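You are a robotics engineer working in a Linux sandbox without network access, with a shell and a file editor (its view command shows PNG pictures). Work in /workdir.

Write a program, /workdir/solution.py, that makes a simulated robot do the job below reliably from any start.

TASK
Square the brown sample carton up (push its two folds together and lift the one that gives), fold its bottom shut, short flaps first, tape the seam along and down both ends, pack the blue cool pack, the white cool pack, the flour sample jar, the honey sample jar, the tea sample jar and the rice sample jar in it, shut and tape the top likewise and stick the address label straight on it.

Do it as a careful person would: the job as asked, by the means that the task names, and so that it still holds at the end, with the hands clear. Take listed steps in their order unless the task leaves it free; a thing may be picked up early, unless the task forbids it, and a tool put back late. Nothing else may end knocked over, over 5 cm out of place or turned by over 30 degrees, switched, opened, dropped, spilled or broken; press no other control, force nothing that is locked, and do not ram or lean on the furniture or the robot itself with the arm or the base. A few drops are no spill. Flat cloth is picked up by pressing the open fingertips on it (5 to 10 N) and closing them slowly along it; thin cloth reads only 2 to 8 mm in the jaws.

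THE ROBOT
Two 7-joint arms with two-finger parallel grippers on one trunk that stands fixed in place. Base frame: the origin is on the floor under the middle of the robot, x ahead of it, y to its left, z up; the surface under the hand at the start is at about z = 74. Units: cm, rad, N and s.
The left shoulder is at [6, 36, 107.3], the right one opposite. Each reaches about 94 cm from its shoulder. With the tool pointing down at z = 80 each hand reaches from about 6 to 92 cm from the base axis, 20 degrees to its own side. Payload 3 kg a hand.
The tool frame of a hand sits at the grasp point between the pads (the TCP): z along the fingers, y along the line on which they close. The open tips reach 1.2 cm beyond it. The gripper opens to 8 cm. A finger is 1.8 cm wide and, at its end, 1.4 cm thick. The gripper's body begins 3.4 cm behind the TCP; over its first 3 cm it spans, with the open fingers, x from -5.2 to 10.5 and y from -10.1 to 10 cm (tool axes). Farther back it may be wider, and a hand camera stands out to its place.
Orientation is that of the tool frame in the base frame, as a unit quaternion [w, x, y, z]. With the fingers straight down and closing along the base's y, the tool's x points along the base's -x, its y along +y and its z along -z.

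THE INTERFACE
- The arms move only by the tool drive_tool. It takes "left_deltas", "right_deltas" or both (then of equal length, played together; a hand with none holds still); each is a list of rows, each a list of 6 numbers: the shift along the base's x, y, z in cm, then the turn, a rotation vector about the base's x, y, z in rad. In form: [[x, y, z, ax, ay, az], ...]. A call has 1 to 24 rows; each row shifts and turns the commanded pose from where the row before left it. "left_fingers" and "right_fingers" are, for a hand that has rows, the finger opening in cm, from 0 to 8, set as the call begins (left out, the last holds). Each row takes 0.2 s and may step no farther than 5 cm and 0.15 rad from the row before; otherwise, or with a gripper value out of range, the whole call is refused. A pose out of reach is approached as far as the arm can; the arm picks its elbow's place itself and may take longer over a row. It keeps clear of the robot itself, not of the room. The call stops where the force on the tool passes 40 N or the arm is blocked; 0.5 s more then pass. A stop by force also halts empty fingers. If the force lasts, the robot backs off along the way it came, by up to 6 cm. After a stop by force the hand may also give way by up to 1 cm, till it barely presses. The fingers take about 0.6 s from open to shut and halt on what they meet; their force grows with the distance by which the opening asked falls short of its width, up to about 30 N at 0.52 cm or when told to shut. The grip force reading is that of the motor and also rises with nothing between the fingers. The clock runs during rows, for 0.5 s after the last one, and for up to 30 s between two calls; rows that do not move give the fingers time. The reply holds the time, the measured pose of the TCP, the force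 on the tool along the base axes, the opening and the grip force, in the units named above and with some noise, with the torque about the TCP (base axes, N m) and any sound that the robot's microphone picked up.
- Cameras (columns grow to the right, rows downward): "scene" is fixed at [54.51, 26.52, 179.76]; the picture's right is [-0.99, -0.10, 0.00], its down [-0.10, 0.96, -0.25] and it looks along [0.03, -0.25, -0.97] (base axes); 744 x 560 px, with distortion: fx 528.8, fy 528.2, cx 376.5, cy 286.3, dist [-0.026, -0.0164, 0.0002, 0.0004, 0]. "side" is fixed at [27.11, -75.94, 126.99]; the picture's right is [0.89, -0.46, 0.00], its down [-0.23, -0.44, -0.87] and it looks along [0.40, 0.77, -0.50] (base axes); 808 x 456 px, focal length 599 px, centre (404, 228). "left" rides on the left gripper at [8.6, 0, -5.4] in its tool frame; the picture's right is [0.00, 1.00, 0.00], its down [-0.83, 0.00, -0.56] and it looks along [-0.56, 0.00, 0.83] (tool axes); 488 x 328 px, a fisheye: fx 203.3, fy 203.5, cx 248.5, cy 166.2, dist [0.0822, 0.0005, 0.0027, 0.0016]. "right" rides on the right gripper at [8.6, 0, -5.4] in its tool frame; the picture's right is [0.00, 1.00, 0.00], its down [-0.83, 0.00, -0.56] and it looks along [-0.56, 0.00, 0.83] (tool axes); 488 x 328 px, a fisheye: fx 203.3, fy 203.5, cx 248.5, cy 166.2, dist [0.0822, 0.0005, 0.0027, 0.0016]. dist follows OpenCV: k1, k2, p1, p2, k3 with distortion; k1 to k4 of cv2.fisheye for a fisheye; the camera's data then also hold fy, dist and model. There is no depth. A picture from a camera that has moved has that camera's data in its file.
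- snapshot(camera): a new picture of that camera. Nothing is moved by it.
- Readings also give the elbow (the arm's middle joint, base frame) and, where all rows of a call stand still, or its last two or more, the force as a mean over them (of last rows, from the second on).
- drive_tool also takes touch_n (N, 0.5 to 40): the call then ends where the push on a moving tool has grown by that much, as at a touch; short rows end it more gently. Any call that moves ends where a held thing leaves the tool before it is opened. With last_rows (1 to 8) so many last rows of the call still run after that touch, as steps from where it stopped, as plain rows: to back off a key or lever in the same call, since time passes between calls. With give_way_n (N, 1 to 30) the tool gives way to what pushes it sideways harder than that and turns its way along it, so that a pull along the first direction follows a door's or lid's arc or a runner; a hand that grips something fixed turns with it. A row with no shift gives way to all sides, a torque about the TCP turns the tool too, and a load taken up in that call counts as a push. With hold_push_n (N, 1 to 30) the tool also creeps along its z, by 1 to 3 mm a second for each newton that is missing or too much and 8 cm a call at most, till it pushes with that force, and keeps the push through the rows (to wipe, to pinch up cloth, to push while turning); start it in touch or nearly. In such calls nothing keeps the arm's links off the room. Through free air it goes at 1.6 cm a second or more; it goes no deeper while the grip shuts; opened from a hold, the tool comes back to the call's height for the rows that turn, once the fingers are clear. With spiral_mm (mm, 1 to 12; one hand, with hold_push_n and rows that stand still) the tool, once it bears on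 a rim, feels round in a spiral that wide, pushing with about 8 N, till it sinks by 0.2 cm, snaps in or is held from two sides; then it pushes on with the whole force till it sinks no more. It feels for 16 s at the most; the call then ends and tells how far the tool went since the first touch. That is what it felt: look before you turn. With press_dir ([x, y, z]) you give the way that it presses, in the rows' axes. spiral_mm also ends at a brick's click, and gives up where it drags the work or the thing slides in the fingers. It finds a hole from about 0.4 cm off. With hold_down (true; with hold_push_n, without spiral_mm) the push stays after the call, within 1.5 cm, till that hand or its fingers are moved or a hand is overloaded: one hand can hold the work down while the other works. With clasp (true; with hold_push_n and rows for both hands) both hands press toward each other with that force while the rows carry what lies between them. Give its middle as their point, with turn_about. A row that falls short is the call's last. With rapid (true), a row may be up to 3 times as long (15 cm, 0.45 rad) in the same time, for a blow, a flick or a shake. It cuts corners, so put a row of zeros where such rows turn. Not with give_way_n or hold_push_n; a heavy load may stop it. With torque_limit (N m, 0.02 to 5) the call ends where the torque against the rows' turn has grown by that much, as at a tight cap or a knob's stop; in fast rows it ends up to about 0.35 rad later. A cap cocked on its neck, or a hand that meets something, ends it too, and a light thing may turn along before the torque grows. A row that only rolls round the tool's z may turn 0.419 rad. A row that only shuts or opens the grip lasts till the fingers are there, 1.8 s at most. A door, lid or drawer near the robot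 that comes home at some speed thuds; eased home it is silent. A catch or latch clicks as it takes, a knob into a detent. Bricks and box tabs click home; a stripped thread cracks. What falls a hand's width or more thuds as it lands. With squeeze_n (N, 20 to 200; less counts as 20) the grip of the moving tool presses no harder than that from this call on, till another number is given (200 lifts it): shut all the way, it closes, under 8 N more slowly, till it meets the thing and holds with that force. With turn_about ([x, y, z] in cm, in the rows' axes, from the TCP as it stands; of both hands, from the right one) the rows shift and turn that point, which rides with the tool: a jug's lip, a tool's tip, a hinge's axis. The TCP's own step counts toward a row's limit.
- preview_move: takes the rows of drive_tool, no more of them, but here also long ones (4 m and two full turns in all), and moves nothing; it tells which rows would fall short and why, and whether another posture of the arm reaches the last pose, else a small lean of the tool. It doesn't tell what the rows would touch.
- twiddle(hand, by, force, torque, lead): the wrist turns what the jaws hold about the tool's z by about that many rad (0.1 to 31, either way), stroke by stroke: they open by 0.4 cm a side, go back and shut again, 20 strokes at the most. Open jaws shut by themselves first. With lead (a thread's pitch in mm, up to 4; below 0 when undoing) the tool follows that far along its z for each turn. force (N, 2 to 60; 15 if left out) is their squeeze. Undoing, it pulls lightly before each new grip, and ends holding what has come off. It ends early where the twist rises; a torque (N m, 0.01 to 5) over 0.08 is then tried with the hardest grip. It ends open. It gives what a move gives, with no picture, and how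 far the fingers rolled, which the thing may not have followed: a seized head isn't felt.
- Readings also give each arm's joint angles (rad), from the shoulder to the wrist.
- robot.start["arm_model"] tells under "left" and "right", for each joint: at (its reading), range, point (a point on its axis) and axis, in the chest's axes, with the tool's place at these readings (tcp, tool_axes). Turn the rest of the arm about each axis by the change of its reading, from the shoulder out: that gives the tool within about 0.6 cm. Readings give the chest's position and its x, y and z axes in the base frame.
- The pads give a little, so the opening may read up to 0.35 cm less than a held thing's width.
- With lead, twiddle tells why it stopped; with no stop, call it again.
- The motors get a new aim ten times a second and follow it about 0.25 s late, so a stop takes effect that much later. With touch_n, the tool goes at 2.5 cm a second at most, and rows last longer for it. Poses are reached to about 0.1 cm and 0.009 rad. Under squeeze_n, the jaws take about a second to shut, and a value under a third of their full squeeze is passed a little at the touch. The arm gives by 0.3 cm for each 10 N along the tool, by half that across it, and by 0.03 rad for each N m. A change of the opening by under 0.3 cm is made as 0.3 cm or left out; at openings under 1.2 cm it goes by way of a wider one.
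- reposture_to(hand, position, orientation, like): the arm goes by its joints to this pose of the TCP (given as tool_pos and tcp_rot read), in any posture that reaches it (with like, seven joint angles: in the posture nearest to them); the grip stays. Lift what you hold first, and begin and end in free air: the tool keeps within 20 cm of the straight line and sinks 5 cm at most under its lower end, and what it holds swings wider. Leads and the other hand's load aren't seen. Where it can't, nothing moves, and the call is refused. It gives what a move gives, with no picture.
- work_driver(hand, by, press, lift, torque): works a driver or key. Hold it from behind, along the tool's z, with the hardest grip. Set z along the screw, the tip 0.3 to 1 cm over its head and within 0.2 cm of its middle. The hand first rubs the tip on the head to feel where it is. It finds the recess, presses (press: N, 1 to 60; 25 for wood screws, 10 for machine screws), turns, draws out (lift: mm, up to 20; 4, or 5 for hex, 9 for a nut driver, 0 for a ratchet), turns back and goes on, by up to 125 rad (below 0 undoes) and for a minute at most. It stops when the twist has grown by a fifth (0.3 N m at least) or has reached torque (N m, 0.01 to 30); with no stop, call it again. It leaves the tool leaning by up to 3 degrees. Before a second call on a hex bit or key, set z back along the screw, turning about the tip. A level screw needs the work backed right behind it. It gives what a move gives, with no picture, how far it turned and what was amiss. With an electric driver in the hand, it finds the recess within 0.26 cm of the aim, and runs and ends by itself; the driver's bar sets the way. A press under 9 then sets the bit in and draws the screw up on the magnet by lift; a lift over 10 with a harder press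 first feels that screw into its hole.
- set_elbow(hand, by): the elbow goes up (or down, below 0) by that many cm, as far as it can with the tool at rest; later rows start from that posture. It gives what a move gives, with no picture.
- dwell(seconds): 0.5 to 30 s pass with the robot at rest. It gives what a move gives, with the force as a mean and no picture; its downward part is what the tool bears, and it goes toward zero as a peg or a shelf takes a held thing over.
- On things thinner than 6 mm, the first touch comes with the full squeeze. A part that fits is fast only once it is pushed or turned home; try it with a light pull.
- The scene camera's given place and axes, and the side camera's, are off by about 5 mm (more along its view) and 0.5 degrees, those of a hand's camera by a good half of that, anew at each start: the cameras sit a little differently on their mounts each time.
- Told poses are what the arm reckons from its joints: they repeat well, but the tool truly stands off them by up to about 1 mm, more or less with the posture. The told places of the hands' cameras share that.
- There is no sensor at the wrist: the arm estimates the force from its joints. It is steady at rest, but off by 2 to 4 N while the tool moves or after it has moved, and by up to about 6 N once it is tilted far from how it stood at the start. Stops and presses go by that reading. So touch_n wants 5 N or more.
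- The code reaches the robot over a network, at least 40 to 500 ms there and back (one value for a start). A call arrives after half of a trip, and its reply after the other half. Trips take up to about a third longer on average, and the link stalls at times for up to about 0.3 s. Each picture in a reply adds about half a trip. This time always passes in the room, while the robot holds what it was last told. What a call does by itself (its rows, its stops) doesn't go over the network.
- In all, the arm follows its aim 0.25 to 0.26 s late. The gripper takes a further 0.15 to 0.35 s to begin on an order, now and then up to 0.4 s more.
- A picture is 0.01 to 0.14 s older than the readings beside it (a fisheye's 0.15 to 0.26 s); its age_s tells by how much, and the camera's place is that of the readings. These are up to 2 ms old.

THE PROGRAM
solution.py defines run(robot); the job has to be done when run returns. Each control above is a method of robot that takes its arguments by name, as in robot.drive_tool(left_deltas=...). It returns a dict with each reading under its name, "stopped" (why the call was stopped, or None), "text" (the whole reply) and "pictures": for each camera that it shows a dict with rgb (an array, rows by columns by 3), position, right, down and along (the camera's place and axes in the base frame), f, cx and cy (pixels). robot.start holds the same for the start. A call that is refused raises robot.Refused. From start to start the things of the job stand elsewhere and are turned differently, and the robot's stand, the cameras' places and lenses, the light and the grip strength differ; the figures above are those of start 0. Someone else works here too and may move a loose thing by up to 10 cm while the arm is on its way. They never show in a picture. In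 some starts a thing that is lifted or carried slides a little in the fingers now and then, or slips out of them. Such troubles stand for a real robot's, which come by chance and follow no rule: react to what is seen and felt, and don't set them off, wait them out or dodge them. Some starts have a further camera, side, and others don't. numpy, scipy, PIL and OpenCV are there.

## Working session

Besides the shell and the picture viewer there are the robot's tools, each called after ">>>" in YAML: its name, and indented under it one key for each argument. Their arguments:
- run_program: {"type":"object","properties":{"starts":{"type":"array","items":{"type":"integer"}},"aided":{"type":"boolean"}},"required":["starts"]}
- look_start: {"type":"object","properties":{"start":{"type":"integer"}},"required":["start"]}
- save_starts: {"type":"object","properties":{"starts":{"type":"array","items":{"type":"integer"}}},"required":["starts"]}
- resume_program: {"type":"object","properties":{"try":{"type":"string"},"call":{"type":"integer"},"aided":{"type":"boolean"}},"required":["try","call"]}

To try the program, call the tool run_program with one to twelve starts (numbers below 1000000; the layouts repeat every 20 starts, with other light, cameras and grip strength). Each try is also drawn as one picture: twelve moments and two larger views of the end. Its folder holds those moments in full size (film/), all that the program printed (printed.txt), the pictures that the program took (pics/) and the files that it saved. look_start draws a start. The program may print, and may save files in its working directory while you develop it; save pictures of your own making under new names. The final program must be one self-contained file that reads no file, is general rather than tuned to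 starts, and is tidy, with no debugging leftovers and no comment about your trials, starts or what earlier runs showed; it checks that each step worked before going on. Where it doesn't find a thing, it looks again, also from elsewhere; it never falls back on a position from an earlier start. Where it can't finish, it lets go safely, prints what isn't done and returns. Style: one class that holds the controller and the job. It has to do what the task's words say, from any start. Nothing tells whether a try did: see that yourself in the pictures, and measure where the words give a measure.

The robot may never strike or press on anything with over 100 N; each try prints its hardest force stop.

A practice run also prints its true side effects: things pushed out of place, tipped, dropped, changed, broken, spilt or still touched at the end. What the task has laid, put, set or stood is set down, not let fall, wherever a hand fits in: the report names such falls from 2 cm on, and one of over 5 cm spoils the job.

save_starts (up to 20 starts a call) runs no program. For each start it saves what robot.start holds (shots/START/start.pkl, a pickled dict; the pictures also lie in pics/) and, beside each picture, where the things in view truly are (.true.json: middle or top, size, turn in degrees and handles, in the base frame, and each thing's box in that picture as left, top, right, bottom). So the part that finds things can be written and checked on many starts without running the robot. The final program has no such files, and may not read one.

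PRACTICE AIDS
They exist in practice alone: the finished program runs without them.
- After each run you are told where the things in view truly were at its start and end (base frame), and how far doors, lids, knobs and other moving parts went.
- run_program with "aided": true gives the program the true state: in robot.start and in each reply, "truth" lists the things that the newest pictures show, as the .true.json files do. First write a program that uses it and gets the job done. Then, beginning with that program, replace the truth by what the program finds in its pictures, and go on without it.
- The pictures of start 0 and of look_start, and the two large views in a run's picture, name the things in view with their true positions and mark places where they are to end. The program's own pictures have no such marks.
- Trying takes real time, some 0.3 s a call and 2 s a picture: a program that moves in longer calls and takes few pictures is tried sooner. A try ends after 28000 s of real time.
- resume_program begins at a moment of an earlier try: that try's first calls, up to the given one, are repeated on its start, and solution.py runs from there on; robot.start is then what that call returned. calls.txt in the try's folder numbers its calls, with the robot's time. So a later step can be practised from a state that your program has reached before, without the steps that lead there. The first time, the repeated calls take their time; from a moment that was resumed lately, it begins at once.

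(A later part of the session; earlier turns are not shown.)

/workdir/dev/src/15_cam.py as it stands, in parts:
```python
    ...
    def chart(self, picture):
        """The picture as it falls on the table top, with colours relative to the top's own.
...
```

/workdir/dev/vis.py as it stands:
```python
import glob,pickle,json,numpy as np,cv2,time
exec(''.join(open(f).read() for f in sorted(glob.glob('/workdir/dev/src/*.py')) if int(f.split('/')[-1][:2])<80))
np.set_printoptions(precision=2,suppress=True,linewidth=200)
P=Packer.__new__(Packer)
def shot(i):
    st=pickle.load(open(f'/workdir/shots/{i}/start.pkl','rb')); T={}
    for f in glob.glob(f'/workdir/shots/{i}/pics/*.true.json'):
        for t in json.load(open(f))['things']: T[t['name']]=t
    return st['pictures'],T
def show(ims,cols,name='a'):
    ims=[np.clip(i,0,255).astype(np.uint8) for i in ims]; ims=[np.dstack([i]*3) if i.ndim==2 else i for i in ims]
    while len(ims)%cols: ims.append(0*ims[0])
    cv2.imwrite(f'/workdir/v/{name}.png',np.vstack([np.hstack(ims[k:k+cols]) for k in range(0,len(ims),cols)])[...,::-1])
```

View /workdir/v/a.png

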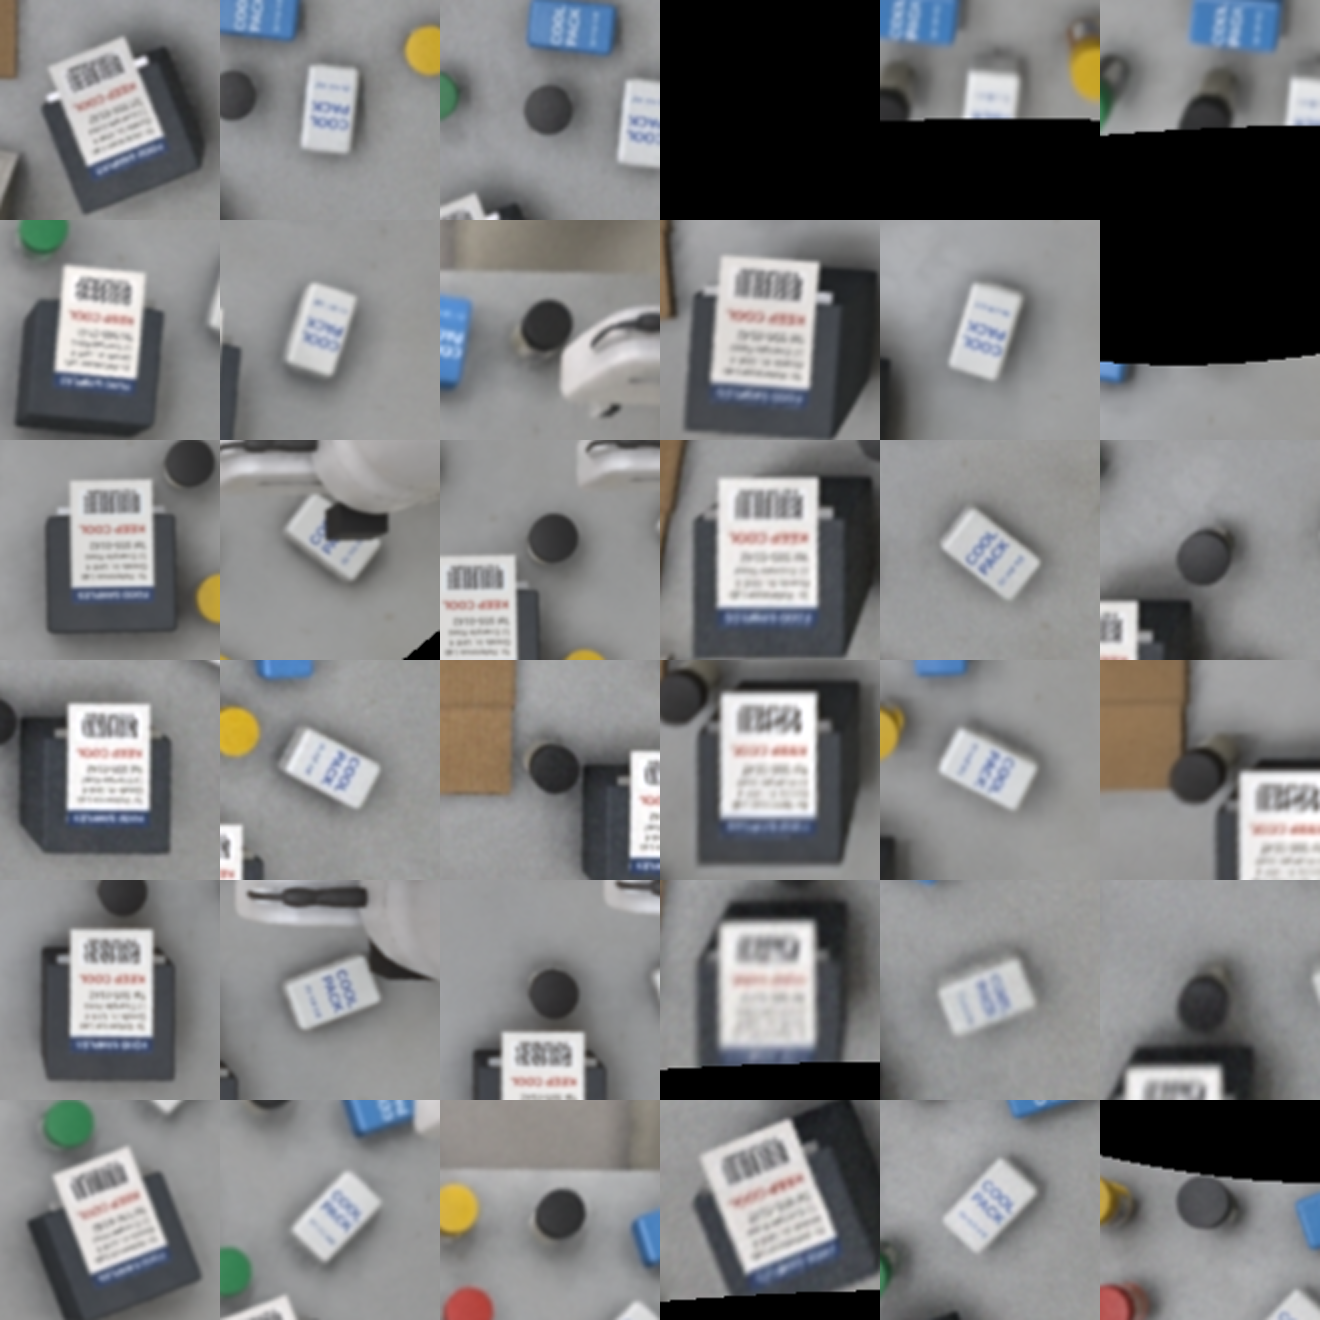

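>>> run_program:
  starts: [0,3,4,5,6,10,11,15]
  aided: true

```text
start 0: the program ran to its end; ended at 13 s after 12 calls; force stops 0; side effects: none; picture: runs/038_start0/film.png
truly, at the start (base frame, cm): brown sample carton middle [64.1, -9.6, 74.2], turned -91.0 degrees; blue cool pack middle [57.0, 22.4, 75.2], turned 174.0 degrees; brown sample carton inside top [59.6, -9.5, 82.8], turned -91.0 degrees; white cool pack middle [66.5, 29.7, 75.2], turned -96.0 degrees; flour sample jar middle [47.8, 0.5, 76.0], turned 0.0 degrees; honey sample jar middle [60.6, 39.3, 76.0], turned -96.0 degrees; tea sample jar middle [63.7, 9.2, 76.0], turned -168.0 degrees; rice sample jar middle [65.0, 20.2, 76.0], turned 169.0 degrees; address label middle [79.0, 12.3, 81.5], turned -68.0 degrees; brown sample carton left wall middle [64.1, -6.1, 74.9], turned to 2.0 degrees (shut 90.0, open 0.0); brown sample carton left bottom flap middle [55.1, -6.0, 74.9], turned to 0.0 degrees (shut 90.0, open 0.0); brown sample carton front bottom flap middle [54.7, -9.5, 74.2], turned to 0.0 degrees (shut 90.0, open 0.0); brown sample carton back wall middle [63.9, -26.6, 75.2], turned to 178.0 degrees (shut 90.0, open 0.0); brown sample carton back bottom flap middle [54.5, -26.4, 75.2], turned to 0.0 degrees (shut 90.0, open 0.0); brown sample carton left top flap middle [73.1, -6.2, 74.9], turned to 0.0 degrees (shut 90.0, open 0.0); brown sample carton front top flap middle [73.5, -9.7, 74.2], turned to 0.0 degrees (shut 90.0, open 0.0)
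truly, at the end (base frame, cm): brown sample carton middle [64.1, -9.6, 74.2], turned -91.0 degrees; blue cool pack middle [57.0, 22.4, 75.2], turned 174.0 degrees; brown sample carton inside top [59.6, -9.5, 82.8], turned -91.0 degrees; white cool pack middle [66.5, 29.7, 75.2], turned -96.0 degrees; flour sample jar middle [47.8, 0.5, 76.0], turned 0.0 degrees; honey sample jar middle [60.6, 39.3, 76.0], turned -96.0 degrees; tea sample jar middle [63.7, 9.2, 76.0], turned -168.0 degrees; rice sample jar middle [65.0, 20.2, 76.0], turned 169.0 degrees; address label middle [79.0, 12.3, 81.5], turned -68.0 degrees; brown sample carton right bottom flap middle [54.9, -30.0, 74.5], turned to -0.0 degrees (shut 90.0, open 0.0); red tape gun middle [74.1, -55.9, 76.9], turned -6.0 degrees; brown sample carton back bottom flap middle [54.5, -26.4, 75.2], turned to 0.0 degrees (shut 90.0, open 0.0); brown sample carton right wall middle [63.8, -30.1, 74.5], turned to 2.0 degrees (shut 90.0, open 0.0); brown sample carton back wall middle [63.9, -26.6, 75.2], turned to 178.0 degrees (shut 90.0, open 0.0)
truly, parts that move: brown sample carton left wall turns from 90 (shut) to 0 (open) degrees: 2 at the start, 2 to 2 on the way, 2 at the end; brown sample carton left bottom flap turns from 90 (shut) to 0 (open) degrees: 0 at the start, 0 to 0 on the way, 0 at the end; brown sample carton front bottom flap turns from 90 (shut) to 0 (open) degrees: 0 at the start, 0 to 0 on the way, 0 at the end; brown sample carton back wall turns from 90 (shut) to 0 (open) degrees: 178 at the start, 178 to 178 on the way, 178 at the end; brown sample carton back bottom flap turns from 90 (shut) to 0 (open) degrees: 0 at the start, 0 to 0 on the way, 0 at the end; brown sample carton left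 top flap turns from 90 (shut) to 0 (open) degrees: 0 at the start, 0 to 0 on the way, 0 at the end; brown sample carton front top flap turns from 90 (shut) to 0 (open) degrees: 0 at the start, 0 to 0 on the way, 0 at the end; brown sample carton right bottom flap turns from 90 (shut) to 0 (open) degrees: -0 at the start, -0 to -0 on the way, -0 at the end

start 3: the program ran to its end; ended at 13 s after 12 calls; force stops 0; side effects: none; picture: runs/038_start3/film.png
truly, at the start (base frame, cm): brown sample carton middle [51.5, -12.4, 74.2], turned -85.0 degrees; blue cool pack middle [37.8, 26.5, 75.2], turned -98.0 degrees; brown sample carton inside top [47.0, -12.7, 82.8], turned -85.0 degrees; white cool pack middle [56.4, 29.9, 75.2], turned -107.0 degrees; flour sample jar middle [41.9, 7.2, 76.0], turned -113.0 degrees; honey sample jar middle [41.5, 15.2, 76.0], turned 114.0 degrees; tea sample jar middle [50.7, 9.7, 76.0], turned -150.0 degrees; rice sample jar middle [37.1, 36.2, 76.0], turned 87.0 degrees; address label middle [61.5, 14.2, 81.5], turned -95.0 degrees; brown sample carton left wall middle [51.2, -8.9, 74.9], turned to 2.0 degrees (shut 90.0, open 0.0); brown sample carton left bottom flap middle [42.2, -9.6, 74.9], turned to 0.0 degrees (shut 90.0, open 0.0); brown sample carton front bottom flap middle [42.1, -13.1, 74.2], turned to 0.0 degrees (shut 90.0, open 0.0); brown sample carton left top flap middle [60.2, -8.1, 74.9], turned to 0.0 degrees (shut 90.0, open 0.0); brown sample carton front top flap middle [60.8, -11.6, 74.2], turned to 0.0 degrees (shut 90.0, open 0.0); label feeder middle [64.1, 14.0, 77.7], turned -95.0 degrees; brown sample carton back wall middle [52.9, -29.3, 75.2], turned to 178.0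 degrees (shut 90.0, open 0.0)
truly, at the end (base frame, cm): brown sample carton middle [51.5, -12.4, 74.2], turned -85.0 degrees; blue cool pack middle [37.8, 26.5, 75.2], turned -98.0 degrees; brown sample carton inside top [47.0, -12.7, 82.8], turned -85.0 degrees; white cool pack middle [56.4, 29.9, 75.2], turned -107.0 degrees; flour sample jar middle [41.9, 7.2, 76.0], turned -113.0 degrees; honey sample jar middle [41.5, 15.2, 76.0], turned 114.0 degrees; tea sample jar middle [50.7, 9.7, 76.0], turned -150.0 degrees; rice sample jar middle [37.1, 36.2, 76.0], turned 87.0 degrees; address label middle [61.5, 14.2, 81.5], turned -95.0 degrees; red tape gun middle [58.6, -50.1, 76.9], turned 35.0 degrees; brown sample carton right bottom flap middle [44.2, -33.5, 74.5], turned to -0.0 degrees (shut 90.0, open 0.0); brown sample carton right wall middle [53.2, -32.8, 74.5], turned to 2.0 degrees (shut 90.0, open 0.0); brown sample carton back bottom flap middle [43.5, -30.1, 75.2], turned to 0.0 degrees (shut 90.0, open 0.0); label feeder middle [64.1, 14.0, 77.7], turned -95.0 degrees; brown sample carton back wall middle [52.9, -29.3, 75.2], turned to 178.0 degrees (shut 90.0, open 0.0); brown sample carton back top flap middle [62.2, -28.5, 75.2], turned to 0.0 degrees (shut 90.0, open 0.0)
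truly, parts that move: brown sample carton left wall turns from 90 (shut) to 0 (open) degrees: 2 at the start, 2 to 2 on the way, 2 at the end; brown sample carton left bottom flap turns from 90 (shut) to 0 (open) degrees: 0 at the start, 0 to 0 on the way, 0 at the end; brown sample carton front bottom flap turns from 90 (shut) to 0 (open) degrees: 0 at the start, 0 to 0 on the way, 0 at the end; brown sample carton left top flap turns from 90 (shut) to 0 (open) degrees: 0 at the start, 0 to 0 on the way, 0 at the end; brown sample carton front top flap turns from 90 (shut) to 0 (open) degrees: 0 at the start, 0 to 0 on the way, 0 at the end; brown sample carton back wall turns from 90 (shut) to 0 (open) degrees: 178 at the start, 178 to 178 on the way, 178 at the end; brown sample carton back bottom flap turns from 90 (shut) to 0 (open) degrees: 0 at the start, 0 to 0 on the way, 0 at the end; brown sample carton right bottom flap turns from 90 (shut) to 0 (open) degrees: -0 at the start, -0 to -0 on the way, -0 at the end

start 4: the program ran to its end; ended at 10 s after 12 calls; force stops 0; side effects: none; picture: runs/038_start4/film.png
truly, at the start (base frame, cm): brown sample carton middle [60.2, -4.5, 74.2], turned -111.0 degrees; blue cool pack middle [44.9, 25.4, 75.2], turned 62.0 degrees; brown sample carton inside top [56.0, -2.9, 82.8], turned -111.0 degrees; white cool pack middle [58.5, 39.0, 75.2], turned 32.0 degrees; flour sample jar middle [43.5, 8.2, 76.0], turned 131.0 degrees; honey sample jar middle [42.5, 41.1, 76.0], turned -32.0 degrees; tea sample jar middle [54.7, 15.8, 76.0], turned -158.0 degrees; rice sample jar middle [57.2, 25.0, 76.0], turned -59.0 degrees; address label middle [70.1, 21.8, 81.5], turned -89.0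 degrees; brown sample carton left bottom flap middle [53.1, 2.0, 74.9], turned to 0.0 degrees (shut 90.0, open 0.0); brown sample carton front bottom flap middle [51.5, -1.1, 74.2], turned to 0.0 degrees (shut 90.0, open 0.0); brown sample carton left wall middle [61.5, -1.2, 74.9], turned to 2.0 degrees (shut 90.0, open 0.0); brown sample carton back bottom flap middle [45.3, -17.0, 75.2], turned to 0.0 degrees (shut 90.0, open 0.0); brown sample carton back wall middle [54.1, -20.3, 75.2], turned to 178.0 degrees (shut 90.0, open 0.0); brown sample carton right bottom flap middle [44.4, -20.4, 74.5], turned to -0.0 degrees (shut 90.0, open 0.0); brown sample carton left top flap middle [69.9, -4.5, 74.9], turned to 0.0 degrees (shut 90.0, open 0.0)
truly, at the end (base frame, cm): brown sample carton middle [60.2, -4.5, 74.2], turned -111.0 degrees; blue cool pack middle [44.9, 25.4, 75.2], turned 62.0 degrees; brown sample carton inside top [56.0, -2.9, 82.8], turned -111.0 degrees; white cool pack middle [58.5, 39.0, 75.2], turned 32.0 degrees; flour sample jar middle [43.5, 8.2, 76.0], turned 131.0 degrees; honey sample jar middle [42.5, 41.1, 76.0], turned -32.0 degrees; tea sample jar middle [54.7, 15.8, 76.0], turned -158.0 degrees; rice sample jar middle [57.2, 25.0, 76.0], turned -59.0 degrees; address label middle [70.1, 21.8, 81.5], turned -89.0 degrees; red tape gun middle [66.9, -48.5, 76.9], turned 23.0 degrees; label feeder middle [72.7, 21.9, 77.7], turned -89.0 degrees; brown sample carton right top flap middle [61.2, -26.9, 74.5], turned to -0.0 degrees (shut 90.0, open 0.0); brown sample carton right wall middle [52.8, -23.6, 74.5], turned to 2.0 degrees (shut 90.0, open 0.0)
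truly, parts that move: brown sample carton left bottom flap turns from 90 (shut) to 0 (open) degrees: 0 at the start, 0 to 0 on the way, 0 at the end; brown sample carton front bottom flap turns from 90 (shut) to 0 (open) degrees: 0 at the start, 0 to 0 on the way, 0 at the end; brown sample carton left wall turns from 90 (shut) to 0 (open) degrees: 2 at the start, 2 to 2 on the way, 2 at the end; brown sample carton back bottom flap turns from 90 (shut) to 0 (open) degrees: 0 at the start, 0 to 0 on the way, 0 at the end; brown sample carton back wall turns from 90 (shut) to 0 (open) degrees: 178 at the start, 178 to 178 on the way, 178 at the end; brown sample carton right bottom flap turns from 90 (shut) to 0 (open) degrees: -0 at the start, -0 to -0 on the way, -0 at the end; brown sample carton left top flap turns from 90 (shut) to 0 (open) degrees: 0 at the start, 0 to 0 on the way, 0 at the end; brown sample carton right wall turns from 90 (shut) to 0 (open) degrees: 2 at the start, 2 to 2 on the way, 2 at the end

start 5: the program ran to its end; ended at 11 s after 12 calls; force stops 0; side effects: none; picture: runs/038_start5/film.png
truly, at the start (base frame, cm): brown sample carton middle [62.2, -9.3, 74.2], turned -99.0 degrees; blue cool pack middle [43.1, 29.0, 75.2], turned 154.0 degrees; brown sample carton inside top [57.8, -8.6, 82.8], turned -99.0 degrees; white cool pack middle [59.5, 38.8, 75.2], turned 142.0 degrees; flour sample jar middle [43.6, 9.7, 76.0], turned -117.0 degrees; honey sample jar middle [73.2, 26.4, 76.0], turned -91.0 degrees; tea sample jar middle [51.5, 10.1, 76.0], turned 105.0 degrees; rice sample jar middle [60.0, 23.6, 76.0], turned -81.0 degrees; address label middle [67.8, 15.6, 81.5], turned -90.0 degrees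; brown sample carton front top flap middle [71.5, -10.8, 74.2], turned to 0.0 degrees (shut 90.0, open 0.0); brown sample carton left top flap middle [71.6, -7.3, 74.9], turned to 0.0 degrees (shut 90.0, open 0.0); brown sample carton left wall middle [62.8, -5.8, 74.9], turned to 2.0 degrees (shut 90.0, open 0.0); brown sample carton back top flap middle [68.8, -27.6, 75.2], turned to 0.0 degrees (shut 90.0, open 0.0); brown sample carton back wall middle [59.5, -26.1, 75.2], turned to 178.0 degrees (shut 90.0, open 0.0); brown sample carton left bottom flap middle [53.9, -4.4, 74.9], turned to 0.0 degrees (shut 90.0, open 0.0); brown sample carton front bottom flap middle [52.9, -7.8, 74.2], turned to 0.0 degrees (shut 90.0, open 0.0)
truly, at the end (base frame, cm): brown sample carton middle [62.2, -9.3, 74.2], turned -99.0 degrees; blue cool pack middle [43.1, 29.0, 75.2], turned 154.0 degrees; brown sample carton inside top [57.8, -8.6, 82.8], turned -99.0 degrees; white cool pack middle [59.5, 38.8, 75.2], turned 142.0 degrees; flour sample jar middle [43.6, 9.7, 76.0], turned -117.0 degrees; honey sample jar middle [73.2, 26.4, 76.0], turned -91.0 degrees; tea sample jar middle [51.5, 10.1, 76.0], turned 105.0 degrees; rice sample jar middle [60.0, 23.6, 76.0], turned -81.0 degrees; address label middle [67.8, 15.6, 81.5], turned -90.0 degrees; red tape gun middle [53.6, -57.1, 76.9], turned 10.0 degrees; brown sample carton right bottom flap middle [50.1, -28.1, 74.5], turned to -0.0 degrees (shut 90.0, open 0.0); label feeder middle [70.4, 15.6, 77.7], turned -90.0 degrees; brown sample carton right wall middle [58.9, -29.6, 74.5], turned to 2.0 degrees (shut 90.0, open 0.0); brown sample carton back bottom flap middle [50.2, -24.6, 75.2], turned to 0.0 degrees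 (shut 90.0, open 0.0); brown sample carton back wall middle [59.5, -26.1, 75.2], turned to 178.0 degrees (shut 90.0, open 0.0); brown sample carton right top flap middle [67.8, -31.0, 74.5], turned to -0.0 degrees (shut 90.0, open 0.0)
truly, parts that move: brown sample carton front top flap turns from 90 (shut) to 0 (open) degrees: 0 at the start, 0 to 0 on the way, 0 at the end; brown sample carton left top flap turns from 90 (shut) to 0 (open) degrees: 0 at the start, 0 to 0 on the way, 0 at the end; brown sample carton left wall turns from 90 (shut) to 0 (open) degrees: 2 at the start, 2 to 2 on the way, 2 at the end; brown sample carton back top flap turns from 90 (shut) to 0 (open) degrees: 0 at the start, 0 to 0 on the way, 0 at the end; brown sample carton back wall turns from 90 (shut) to 0 (open) degrees: 178 at the start, 178 to 178 on the way, 178 at the end; brown sample carton left bottom flap turns from 90 (shut) to 0 (open) degrees: 0 at the start, 0 to 0 on the way, 0 at the end; brown sample carton front bottom flap turns from 90 (shut) to 0 (open) degrees: 0 at the start, 0 to 0 on the way, 0 at the end; brown sample carton right bottom flap turns from 90 (shut) to 0 (open) degrees: -0 at the start, -0 to -0 on the way, -0 at the end

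start 6: the program ran to its end; ended at 11 s after 12 calls; force stops 0; side effects: none; picture: runs/038_start6/film.png
truly, at the start (base frame, cm): brown sample carton middle [43.0, -12.3, 74.2], turned -84.0 degrees; blue cool pack middle [53.6, 31.8, 75.2], turned -148.0 degrees; brown sample carton inside top [38.6, -12.7, 82.8], turned -84.0 degrees; white cool pack middle [35.4, 30.0, 75.2], turned -103.0 degrees; flour sample jar middle [29.1, 2.9, 76.0], turned 32.0 degrees; honey sample jar middle [44.6, 6.3, 76.0], turned -131.0 degrees; tea sample jar middle [28.9, 12.4, 76.0], turned 73.0 degrees; rice sample jar middle [32.7, 22.1, 76.0], turned 178.0 degrees; address label middle [56.3, 14.7, 81.5], turned -92.0 degrees; brown sample carton back top flap middle [54.1, -28.2, 75.2], turned to 0.0 degrees (shut 90.0, open 0.0); label feeder middle [58.9, 14.6, 77.7], turned -92.0 degrees; brown sample carton front top flap middle [52.4, -11.3, 74.2], turned to 0.0 degrees (shut 90.0, open 0.0); brown sample carton left top flap middle [51.6, -7.8, 74.9], turned to 0.0 degrees (shut 90.0, open 0.0); brown sample carton back wall middle [44.8, -29.2, 75.2], turned to 178.0 degrees (shut 90.0, open 0.0); brown sample carton right top flap middle [54.1, -31.7, 74.5], turned to -0.0 degrees (shut 90.0, open 0.0); leaflet middle [77.1, -18.9, 87.3], turned -98.0 degrees
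truly, at the end (base frame, cm): brown sample carton middle [43.0, -12.3, 74.2], turned -84.0 degrees; blue cool pack middle [53.6, 31.8, 75.2], turned -148.0 degrees; brown sample carton inside top [38.6, -12.7, 82.8], turned -84.0 degrees; white cool pack middle [35.4, 30.0, 75.2], turned -103.0 degrees; flour sample jar middle [29.1, 2.9, 76.0], turned 32.0 degrees; honey sample jar middle [44.6, 6.3, 76.0], turned -131.0 degrees; tea sample jar middle [28.9, 12.4, 76.0], turned 73.0 degrees; rice sample jar middle [32.7, 22.1, 76.0], turned 178.0 degrees; address label middle [56.3, 14.7, 81.5], turned -92.0 degrees; red tape gun middle [48.2, -53.3, 76.9], turned -1.0 degrees; label feeder middle [58.9, 14.6, 77.7], turned -92.0 degrees; brown sample carton right wall middle [45.1, -32.7, 74.5], turned to 2.0 degrees (shut 90.0, open 0.0); brown sample carton right bottom flap middle [36.2, -33.6, 74.5], turned to -0.0 degrees (shut 90.0, open 0.0); brown sample carton right top flap middle [54.1, -31.7, 74.5], turned to -0.0 degrees (shut 90.0, open 0.0); brown sample carton back wall middle [44.8, -29.2, 75.2], turned to 178.0 degrees (shut 90.0, open 0.0); brown sample carton back bottom flap middle [35.4, -30.1, 75.2], turned to 0.0 degrees (shut 90.0, open 0.0)
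truly, parts that move: brown sample carton back top flap turns from 90 (shut) to 0 (open) degrees: 0 at the start, 0 to 0 on the way, 0 at the end; brown sample carton front top flap turns from 90 (shut) to 0 (open) degrees: 0 at the start, 0 to 0 on the way, 0 at the end; brown sample carton left top flap turns from 90 (shut) to 0 (open) degrees: 0 at the start, 0 to 0 on the way, 0 at the end; brown sample carton back wall turns from 90 (shut) to 0 (open) degrees: 178 at the start, 178 to 178 on the way, 178 at the end; brown sample carton right top flap turns from 90 (shut) to 0 (open) degrees: -0 at the start, -0 to -0 on the way, -0 at the end; brown sample carton right wall turns from 90 (shut) to 0 (open) degrees: 2 at the start, 2 to 2 on the way, 2 at the end; brown sample carton right bottom flap turns from 90 (shut) to 0 (open) degrees: -0 at the start, -0 to -0 on the way, -0 at the end; brown sample carton back bottom flap turns from 90 (shut) to 0 (open) degrees: 0 at the start, 0 to 0 on the way, 0 at the end

start 10: the program ran to its end; ended at 10 s after 12 calls; force stops 0; side effects: none; picture: runs/038_start10/film.png
truly, at the start (base frame, cm): blue cool pack middle [42.1, 32.5, 75.2], turned 62.0 degrees; brown sample carton inside top [56.6, -2.3, 82.8], turned -97.0 degrees; white cool pack middle [57.5, 37.9, 75.2], turned 21.0 degrees; flour sample jar middle [38.2, 15.4, 76.0], turned -163.0 degrees; honey sample jar middle [41.3, 24.0, 76.0], turned 158.0 degrees; tea sample jar middle [38.4, 3.3, 76.0], turned 17.0 degrees; rice sample jar middle [58.4, 23.1, 76.0], turned -74.0 degrees; address label middle [67.0, 21.5, 81.5], turned -90.0 degrees; brown sample carton back wall middle [58.9, -19.7, 75.2], turned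 to 178.0 degrees (shut 90.0, open 0.0); brown sample carton back bottom flap middle [49.6, -18.6, 75.2], turned to 0.0 degrees (shut 90.0, open 0.0); brown sample carton right wall middle [58.4, -23.2, 74.5], turned to 2.0 degrees (shut 90.0, open 0.0); brown sample carton left wall middle [61.4, 0.6, 74.9], turned to 2.0 degrees (shut 90.0, open 0.0); brown sample carton front bottom flap middle [51.7, -1.7, 74.2], turned to 0.0 degrees (shut 90.0, open 0.0); brown sample carton right bottom flap middle [49.5, -22.1, 74.5], turned to -0.0 degrees (shut 90.0, open 0.0); brown sample carton back top flap middle [68.2, -20.9, 75.2], turned to 0.0 degrees (shut 90.0, open 0.0); brown sample carton left bottom flap middle [52.5, 1.7, 74.9], turned to 0.0 degrees (shut 90.0, open 0.0)
truly, at the end (base frame, cm): brown sample carton middle [61.0, -2.9, 74.2], turned -97.0 degrees; blue cool pack middle [42.1, 32.5, 75.2], turned 62.0 degrees; brown sample carton inside top [56.6, -2.3, 82.8], turned -97.0 degrees; white cool pack middle [57.5, 37.9, 75.2], turned 21.0 degrees; flour sample jar middle [38.2, 15.4, 76.0], turned -163.0 degrees; honey sample jar middle [41.3, 24.0, 76.0], turned 158.0 degrees; tea sample jar middle [38.4, 3.3, 76.0], turned 17.0 degrees; rice sample jar middle [58.4, 23.1, 76.0], turned -74.0 degrees; address label middle [67.0, 21.5, 81.5], turned -90.0 degrees; red tape gun middle [55.9, -47.1, 76.9], turned 10.0 degrees; label feeder middle [69.6, 21.5, 77.7], turned -90.0 degrees; brown sample carton right bottom flap middle [49.5, -22.1, 74.5], turned to -0.0 degrees (shut 90.0, open 0.0)
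truly, parts that move: brown sample carton back wall turns from 90 (shut) to 0 (open) degrees: 178 at the start, 178 to 178 on the way, 178 at the end; brown sample carton back bottom flap turns from 90 (shut) to 0 (open) degrees: 0 at the start, 0 to 0 on the way, 0 at the end; brown sample carton right wall turns from 90 (shut) to 0 (open) degrees: 2 at the start, 2 to 2 on the way, 2 at the end; brown sample carton left wall turns from 90 (shut) to 0 (open) degrees: 2 at the start, 2 to 2 on the way, 2 at the end; brown sample carton front bottom flap turns from 90 (shut) to 0 (open) degrees: 0 at the start, 0 to 0 on the way, 0 at the end; brown sample carton right bottom flap turns from 90 (shut) to 0 (open) degrees: -0 at the start, -0 to -0 on the way, -0 at the end; brown sample carton back top flap turns from 90 (shut) to 0 (open) degrees: 0 at the start, 0 to 0 on the way, 0 at the end; brown sample carton left bottom flap turns from 90 (shut) to 0 (open) degrees: 0 at the start, 0 to 0 on the way, 0 at the end

start 11: the program ran to its end; ended at 11 s after 12 calls; force stops 0; side effects: none; picture: runs/038_start11/film.png
truly, at the start (base frame, cm): brown sample carton middle [54.0, -6.9, 74.2], turned -89.0 degrees; blue cool pack middle [45.4, 40.4, 75.2], turned -150.0 degrees; brown sample carton inside top [49.5, -7.0, 82.8], turned -89.0 degrees; white cool pack middle [62.3, 34.3, 75.2], turned -65.0 degrees; flour sample jar middle [35.4, 3.8, 76.0], turned -161.0 degrees; honey sample jar middle [38.6, 15.9, 76.0], turned -65.0 degrees; tea sample jar middle [48.3, 11.6, 76.0], turned -144.0 degrees; rice sample jar middle [49.7, 21.3, 76.0], turned 166.0 degrees; address label middle [63.5, 20.4, 81.5], turned -88.0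 degrees; brown sample carton left bottom flap middle [44.9, -3.6, 74.9], turned to 0.0 degrees (shut 90.0, open 0.0); brown sample carton front bottom flap middle [44.6, -7.1, 74.2], turned to 0.0 degrees (shut 90.0, open 0.0); brown sample carton left wall middle [53.9, -3.4, 74.9], turned to 2.0 degrees (shut 90.0, open 0.0); label feeder middle [66.1, 20.5, 77.7], turned -88.0 degrees; brown sample carton back bottom flap middle [44.9, -24.1, 75.2], turned to 0.0 degrees (shut 90.0, open 0.0); brown sample carton left top flap middle [62.9, -3.3, 74.9], turned to 0.0 degrees (shut 90.0, open 0.0); brown sample carton back wall middle [54.3, -23.9, 75.2], turned to 178.0 degrees (shut 90.0, open 0.0)
truly, at the end (base frame, cm): brown sample carton middle [54.0, -6.9, 74.2], turned -89.0 degrees; blue cool pack middle [45.4, 40.4, 75.2], turned -150.0 degrees; brown sample carton inside top [49.5, -7.0, 82.8], turned -89.0 degrees; white cool pack middle [62.3, 34.3, 75.2], turned -65.0 degrees; flour sample jar middle [35.4, 3.8, 76.0], turned -161.0 degrees; honey sample jar middle [38.6, 15.9, 76.0], turned -65.0 degrees; tea sample jar middle [48.3, 11.6, 76.0], turned -144.0 degrees; rice sample jar middle [49.7, 21.3, 76.0], turned 166.0 degrees; address label middle [63.5, 20.4, 81.5], turned -88.0 degrees; red tape gun middle [58.9, -43.6, 76.9], turned 31.0 degrees; label feeder middle [66.1, 20.5, 77.7], turned -88.0 degrees; brown sample carton right bottom flap middle [45.4, -27.6, 74.5], turned to -0.0 degrees (shut 90.0, open 0.0); brown sample carton right wall middle [54.4, -27.5, 74.5], turned to 2.0 degrees (shut 90.0, open 0.0); brown sample carton back bottom flap middle [44.9, -24.1, 75.2], turned to 0.0 degrees (shut 90.0, open 0.0); brown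 sample carton back wall middle [54.3, -23.9, 75.2], turned to 178.0 degrees (shut 90.0, open 0.0)
truly, parts that move: brown sample carton left bottom flap turns from 90 (shut) to 0 (open) degrees: 0 at the start, 0 to 0 on the way, 0 at the end; brown sample carton front bottom flap turns from 90 (shut) to 0 (open) degrees: 0 at the start, 0 to 0 on the way, 0 at the end; brown sample carton left wall turns from 90 (shut) to 0 (open) degrees: 2 at the start, 2 to 2 on the way, 2 at the end; brown sample carton back bottom flap turns from 90 (shut) to 0 (open) degrees: 0 at the start, 0 to 0 on the way, 0 at the end; brown sample carton left top flap turns from 90 (shut) to 0 (open) degrees: 0 at the start, 0 to 0 on the way, 0 at the end; brown sample carton back wall turns from 90 (shut) to 0 (open) degrees: 178 at the start, 178 to 178 on the way, 178 at the end; brown sample carton right bottom flap turns from 90 (shut) to 0 (open) degrees: -0 at the start, -0 to -0 on the way, -0 at the end; brown sample carton right wall turns from 90 (shut) to 0 (open) degrees: 2 at the start, 2 to 2 on the way, 2 at the end

start 15: the program ran to its end; ended at 14 s after 12 calls; force stops 0; side effects: none; picture: runs/038_start15/film.png
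truly, at the start (base frame, cm): brown sample carton middle [59.0, -7.8, 74.2], turned -66.0 degrees; blue cool pack middle [56.3, 13.4, 75.2], turned 92.0 degrees; brown sample carton inside top [54.9, -9.6, 82.8], turned -66.0 degrees; white cool pack middle [76.9, 39.1, 75.2], turned 73.0 degrees; flour sample jar middle [61.5, 34.0, 76.0], turned -92.0 degrees; honey sample jar middle [52.6, 30.7, 76.0], turned -69.0 degrees; tea sample jar middle [53.1, 42.2, 76.0], turned 6.0 degrees; rice sample jar middle [61.4, 26.5, 76.0], turned -107.0 degrees; address label middle [73.7, 20.3, 81.5], turned -68.0 degrees; brown sample carton left bottom flap middle [49.4, -8.3, 74.9], turned to 0.0 degrees (shut 90.0, open 0.0); brown sample carton front bottom flap middle [50.5, -11.7, 74.2], turned to 0.0 degrees (shut 90.0, open 0.0); brown sample carton left wall middle [57.6, -4.6, 74.9], turned to 2.0 degrees (shut 90.0, open 0.0); brown sample carton left top flap middle [65.7, -0.8, 74.9], turned to 0.0 degrees (shut 90.0, open 0.0); brown sample carton front top flap middle [67.5, -3.9, 74.2], turned to 0.0 degrees (shut 90.0, open 0.0); brown sample carton back bottom flap middle [57.5, -27.1, 75.2], turned to 0.0 degrees (shut 90.0, open 0.0); label feeder middle [76.1, 21.3, 77.7], turned -68.0 degrees
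truly, at the end (base frame, cm): brown sample carton middle [59.0, -7.8, 74.2], turned -66.0 degrees; blue cool pack middle [56.3, 13.4, 75.2], turned 92.0 degrees; brown sample carton inside top [54.9, -9.6, 82.8], turned -66.0 degrees; white cool pack middle [76.9, 39.1, 75.2], turned 73.0 degrees; flour sample jar middle [61.5, 34.0, 76.0], turned -92.0 degrees; honey sample jar middle [52.6, 30.7, 76.0], turned -69.0 degrees; tea sample jar middle [53.1, 42.2, 76.0], turned 6.0 degrees; rice sample jar middle [61.4, 26.5, 76.0], turned -107.0 degrees; address label middle [73.7, 20.3, 81.5], turned -68.0 degrees; brown sample carton right bottom flap middle [59.3, -30.1, 74.5], turned to -0.0 degrees (shut 90.0, open 0.0); label feeder middle [76.1, 21.3, 77.7], turned -68.0 degrees; brown sample carton back bottom flap middle [57.5, -27.1, 75.2], turned to 0.0 degrees (shut 90.0, open 0.0); red tape gun middle [74.4, -44.1, 76.9], turned 16.0 degrees
truly, parts that move: brown sample carton left bottom flap turns from 90 (shut) to 0 (open) degrees: 0 at the start, 0 to 0 on the way, 0 at the end; brown sample carton front bottom flap turns from 90 (shut) to 0 (open) degrees: 0 at the start, 0 to 0 on the way, 0 at the end; brown sample carton left wall turns from 90 (shut) to 0 (open) degrees: 2 at the start, 2 to 2 on the way, 2 at the end; brown sample carton left top flap turns from 90 (shut) to 0 (open) degrees: 0 at the start, 0 to 0 on the way, 0 at the end; brown sample carton front top flap turns from 90 (shut) to 0 (open) degrees: 0 at the start, 0 to 0 on the way, 0 at the end; brown sample carton back bottom flap turns from 90 (shut) to 0 (open) degrees: 0 at the start, 0 to 0 on the way, 0 at the end; brown sample carton right bottom flap turns from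 90 (shut) to 0 (open) degrees: -0 at the start, -0 to -0 on the way, -0 at the end; brown sample carton back wall turns from 90 (shut) to 0 (open) degrees: 178 at the start, 178 to 178 on the way, 178 at the end
```

```bash
cd /workdir/dev
ls ../runs/038_start0/*.pkl | xargs -n1 basename | tr '\n' ' '; cat >> vis.py <<'EOF'
def pk(run):
    out=[pickle.load(open(f,'rb')) for f in sorted(glob.glob(f'/workdir/runs/{run}/[0-9]*.pkl'))]; T={}
    for d in out:
        for t in d['truth'] or []: T[t['name']]=t
    return out,T
def cim(ch,sc=.5): return cv2.resize((ch['rgb']*150*ch['seen'][...,None])[::-1,::-1].astype(np.float32),None,fx=sc,fy=sc,interpolation=cv2.INTER_AREA)
EOF
cat > v2.py <<'EOF'
exec(open('vis.py').read())
ims=[]
for i in (0,4,6,15):
    D,T=pk(f'038_start{i}')
    for k in (0,1,3,4): ims.append(cim(P.chart(D[k]['pic']),.53))
show(ims,4)
EOF
python3 v2.py
```

```text
002_s_left.pkl 003_s_right.pkl 004_s_scene.pkl 007_s_left.pkl 008_s_right.pkl 011_s_left.pkl 012_s_right.pkl 
```

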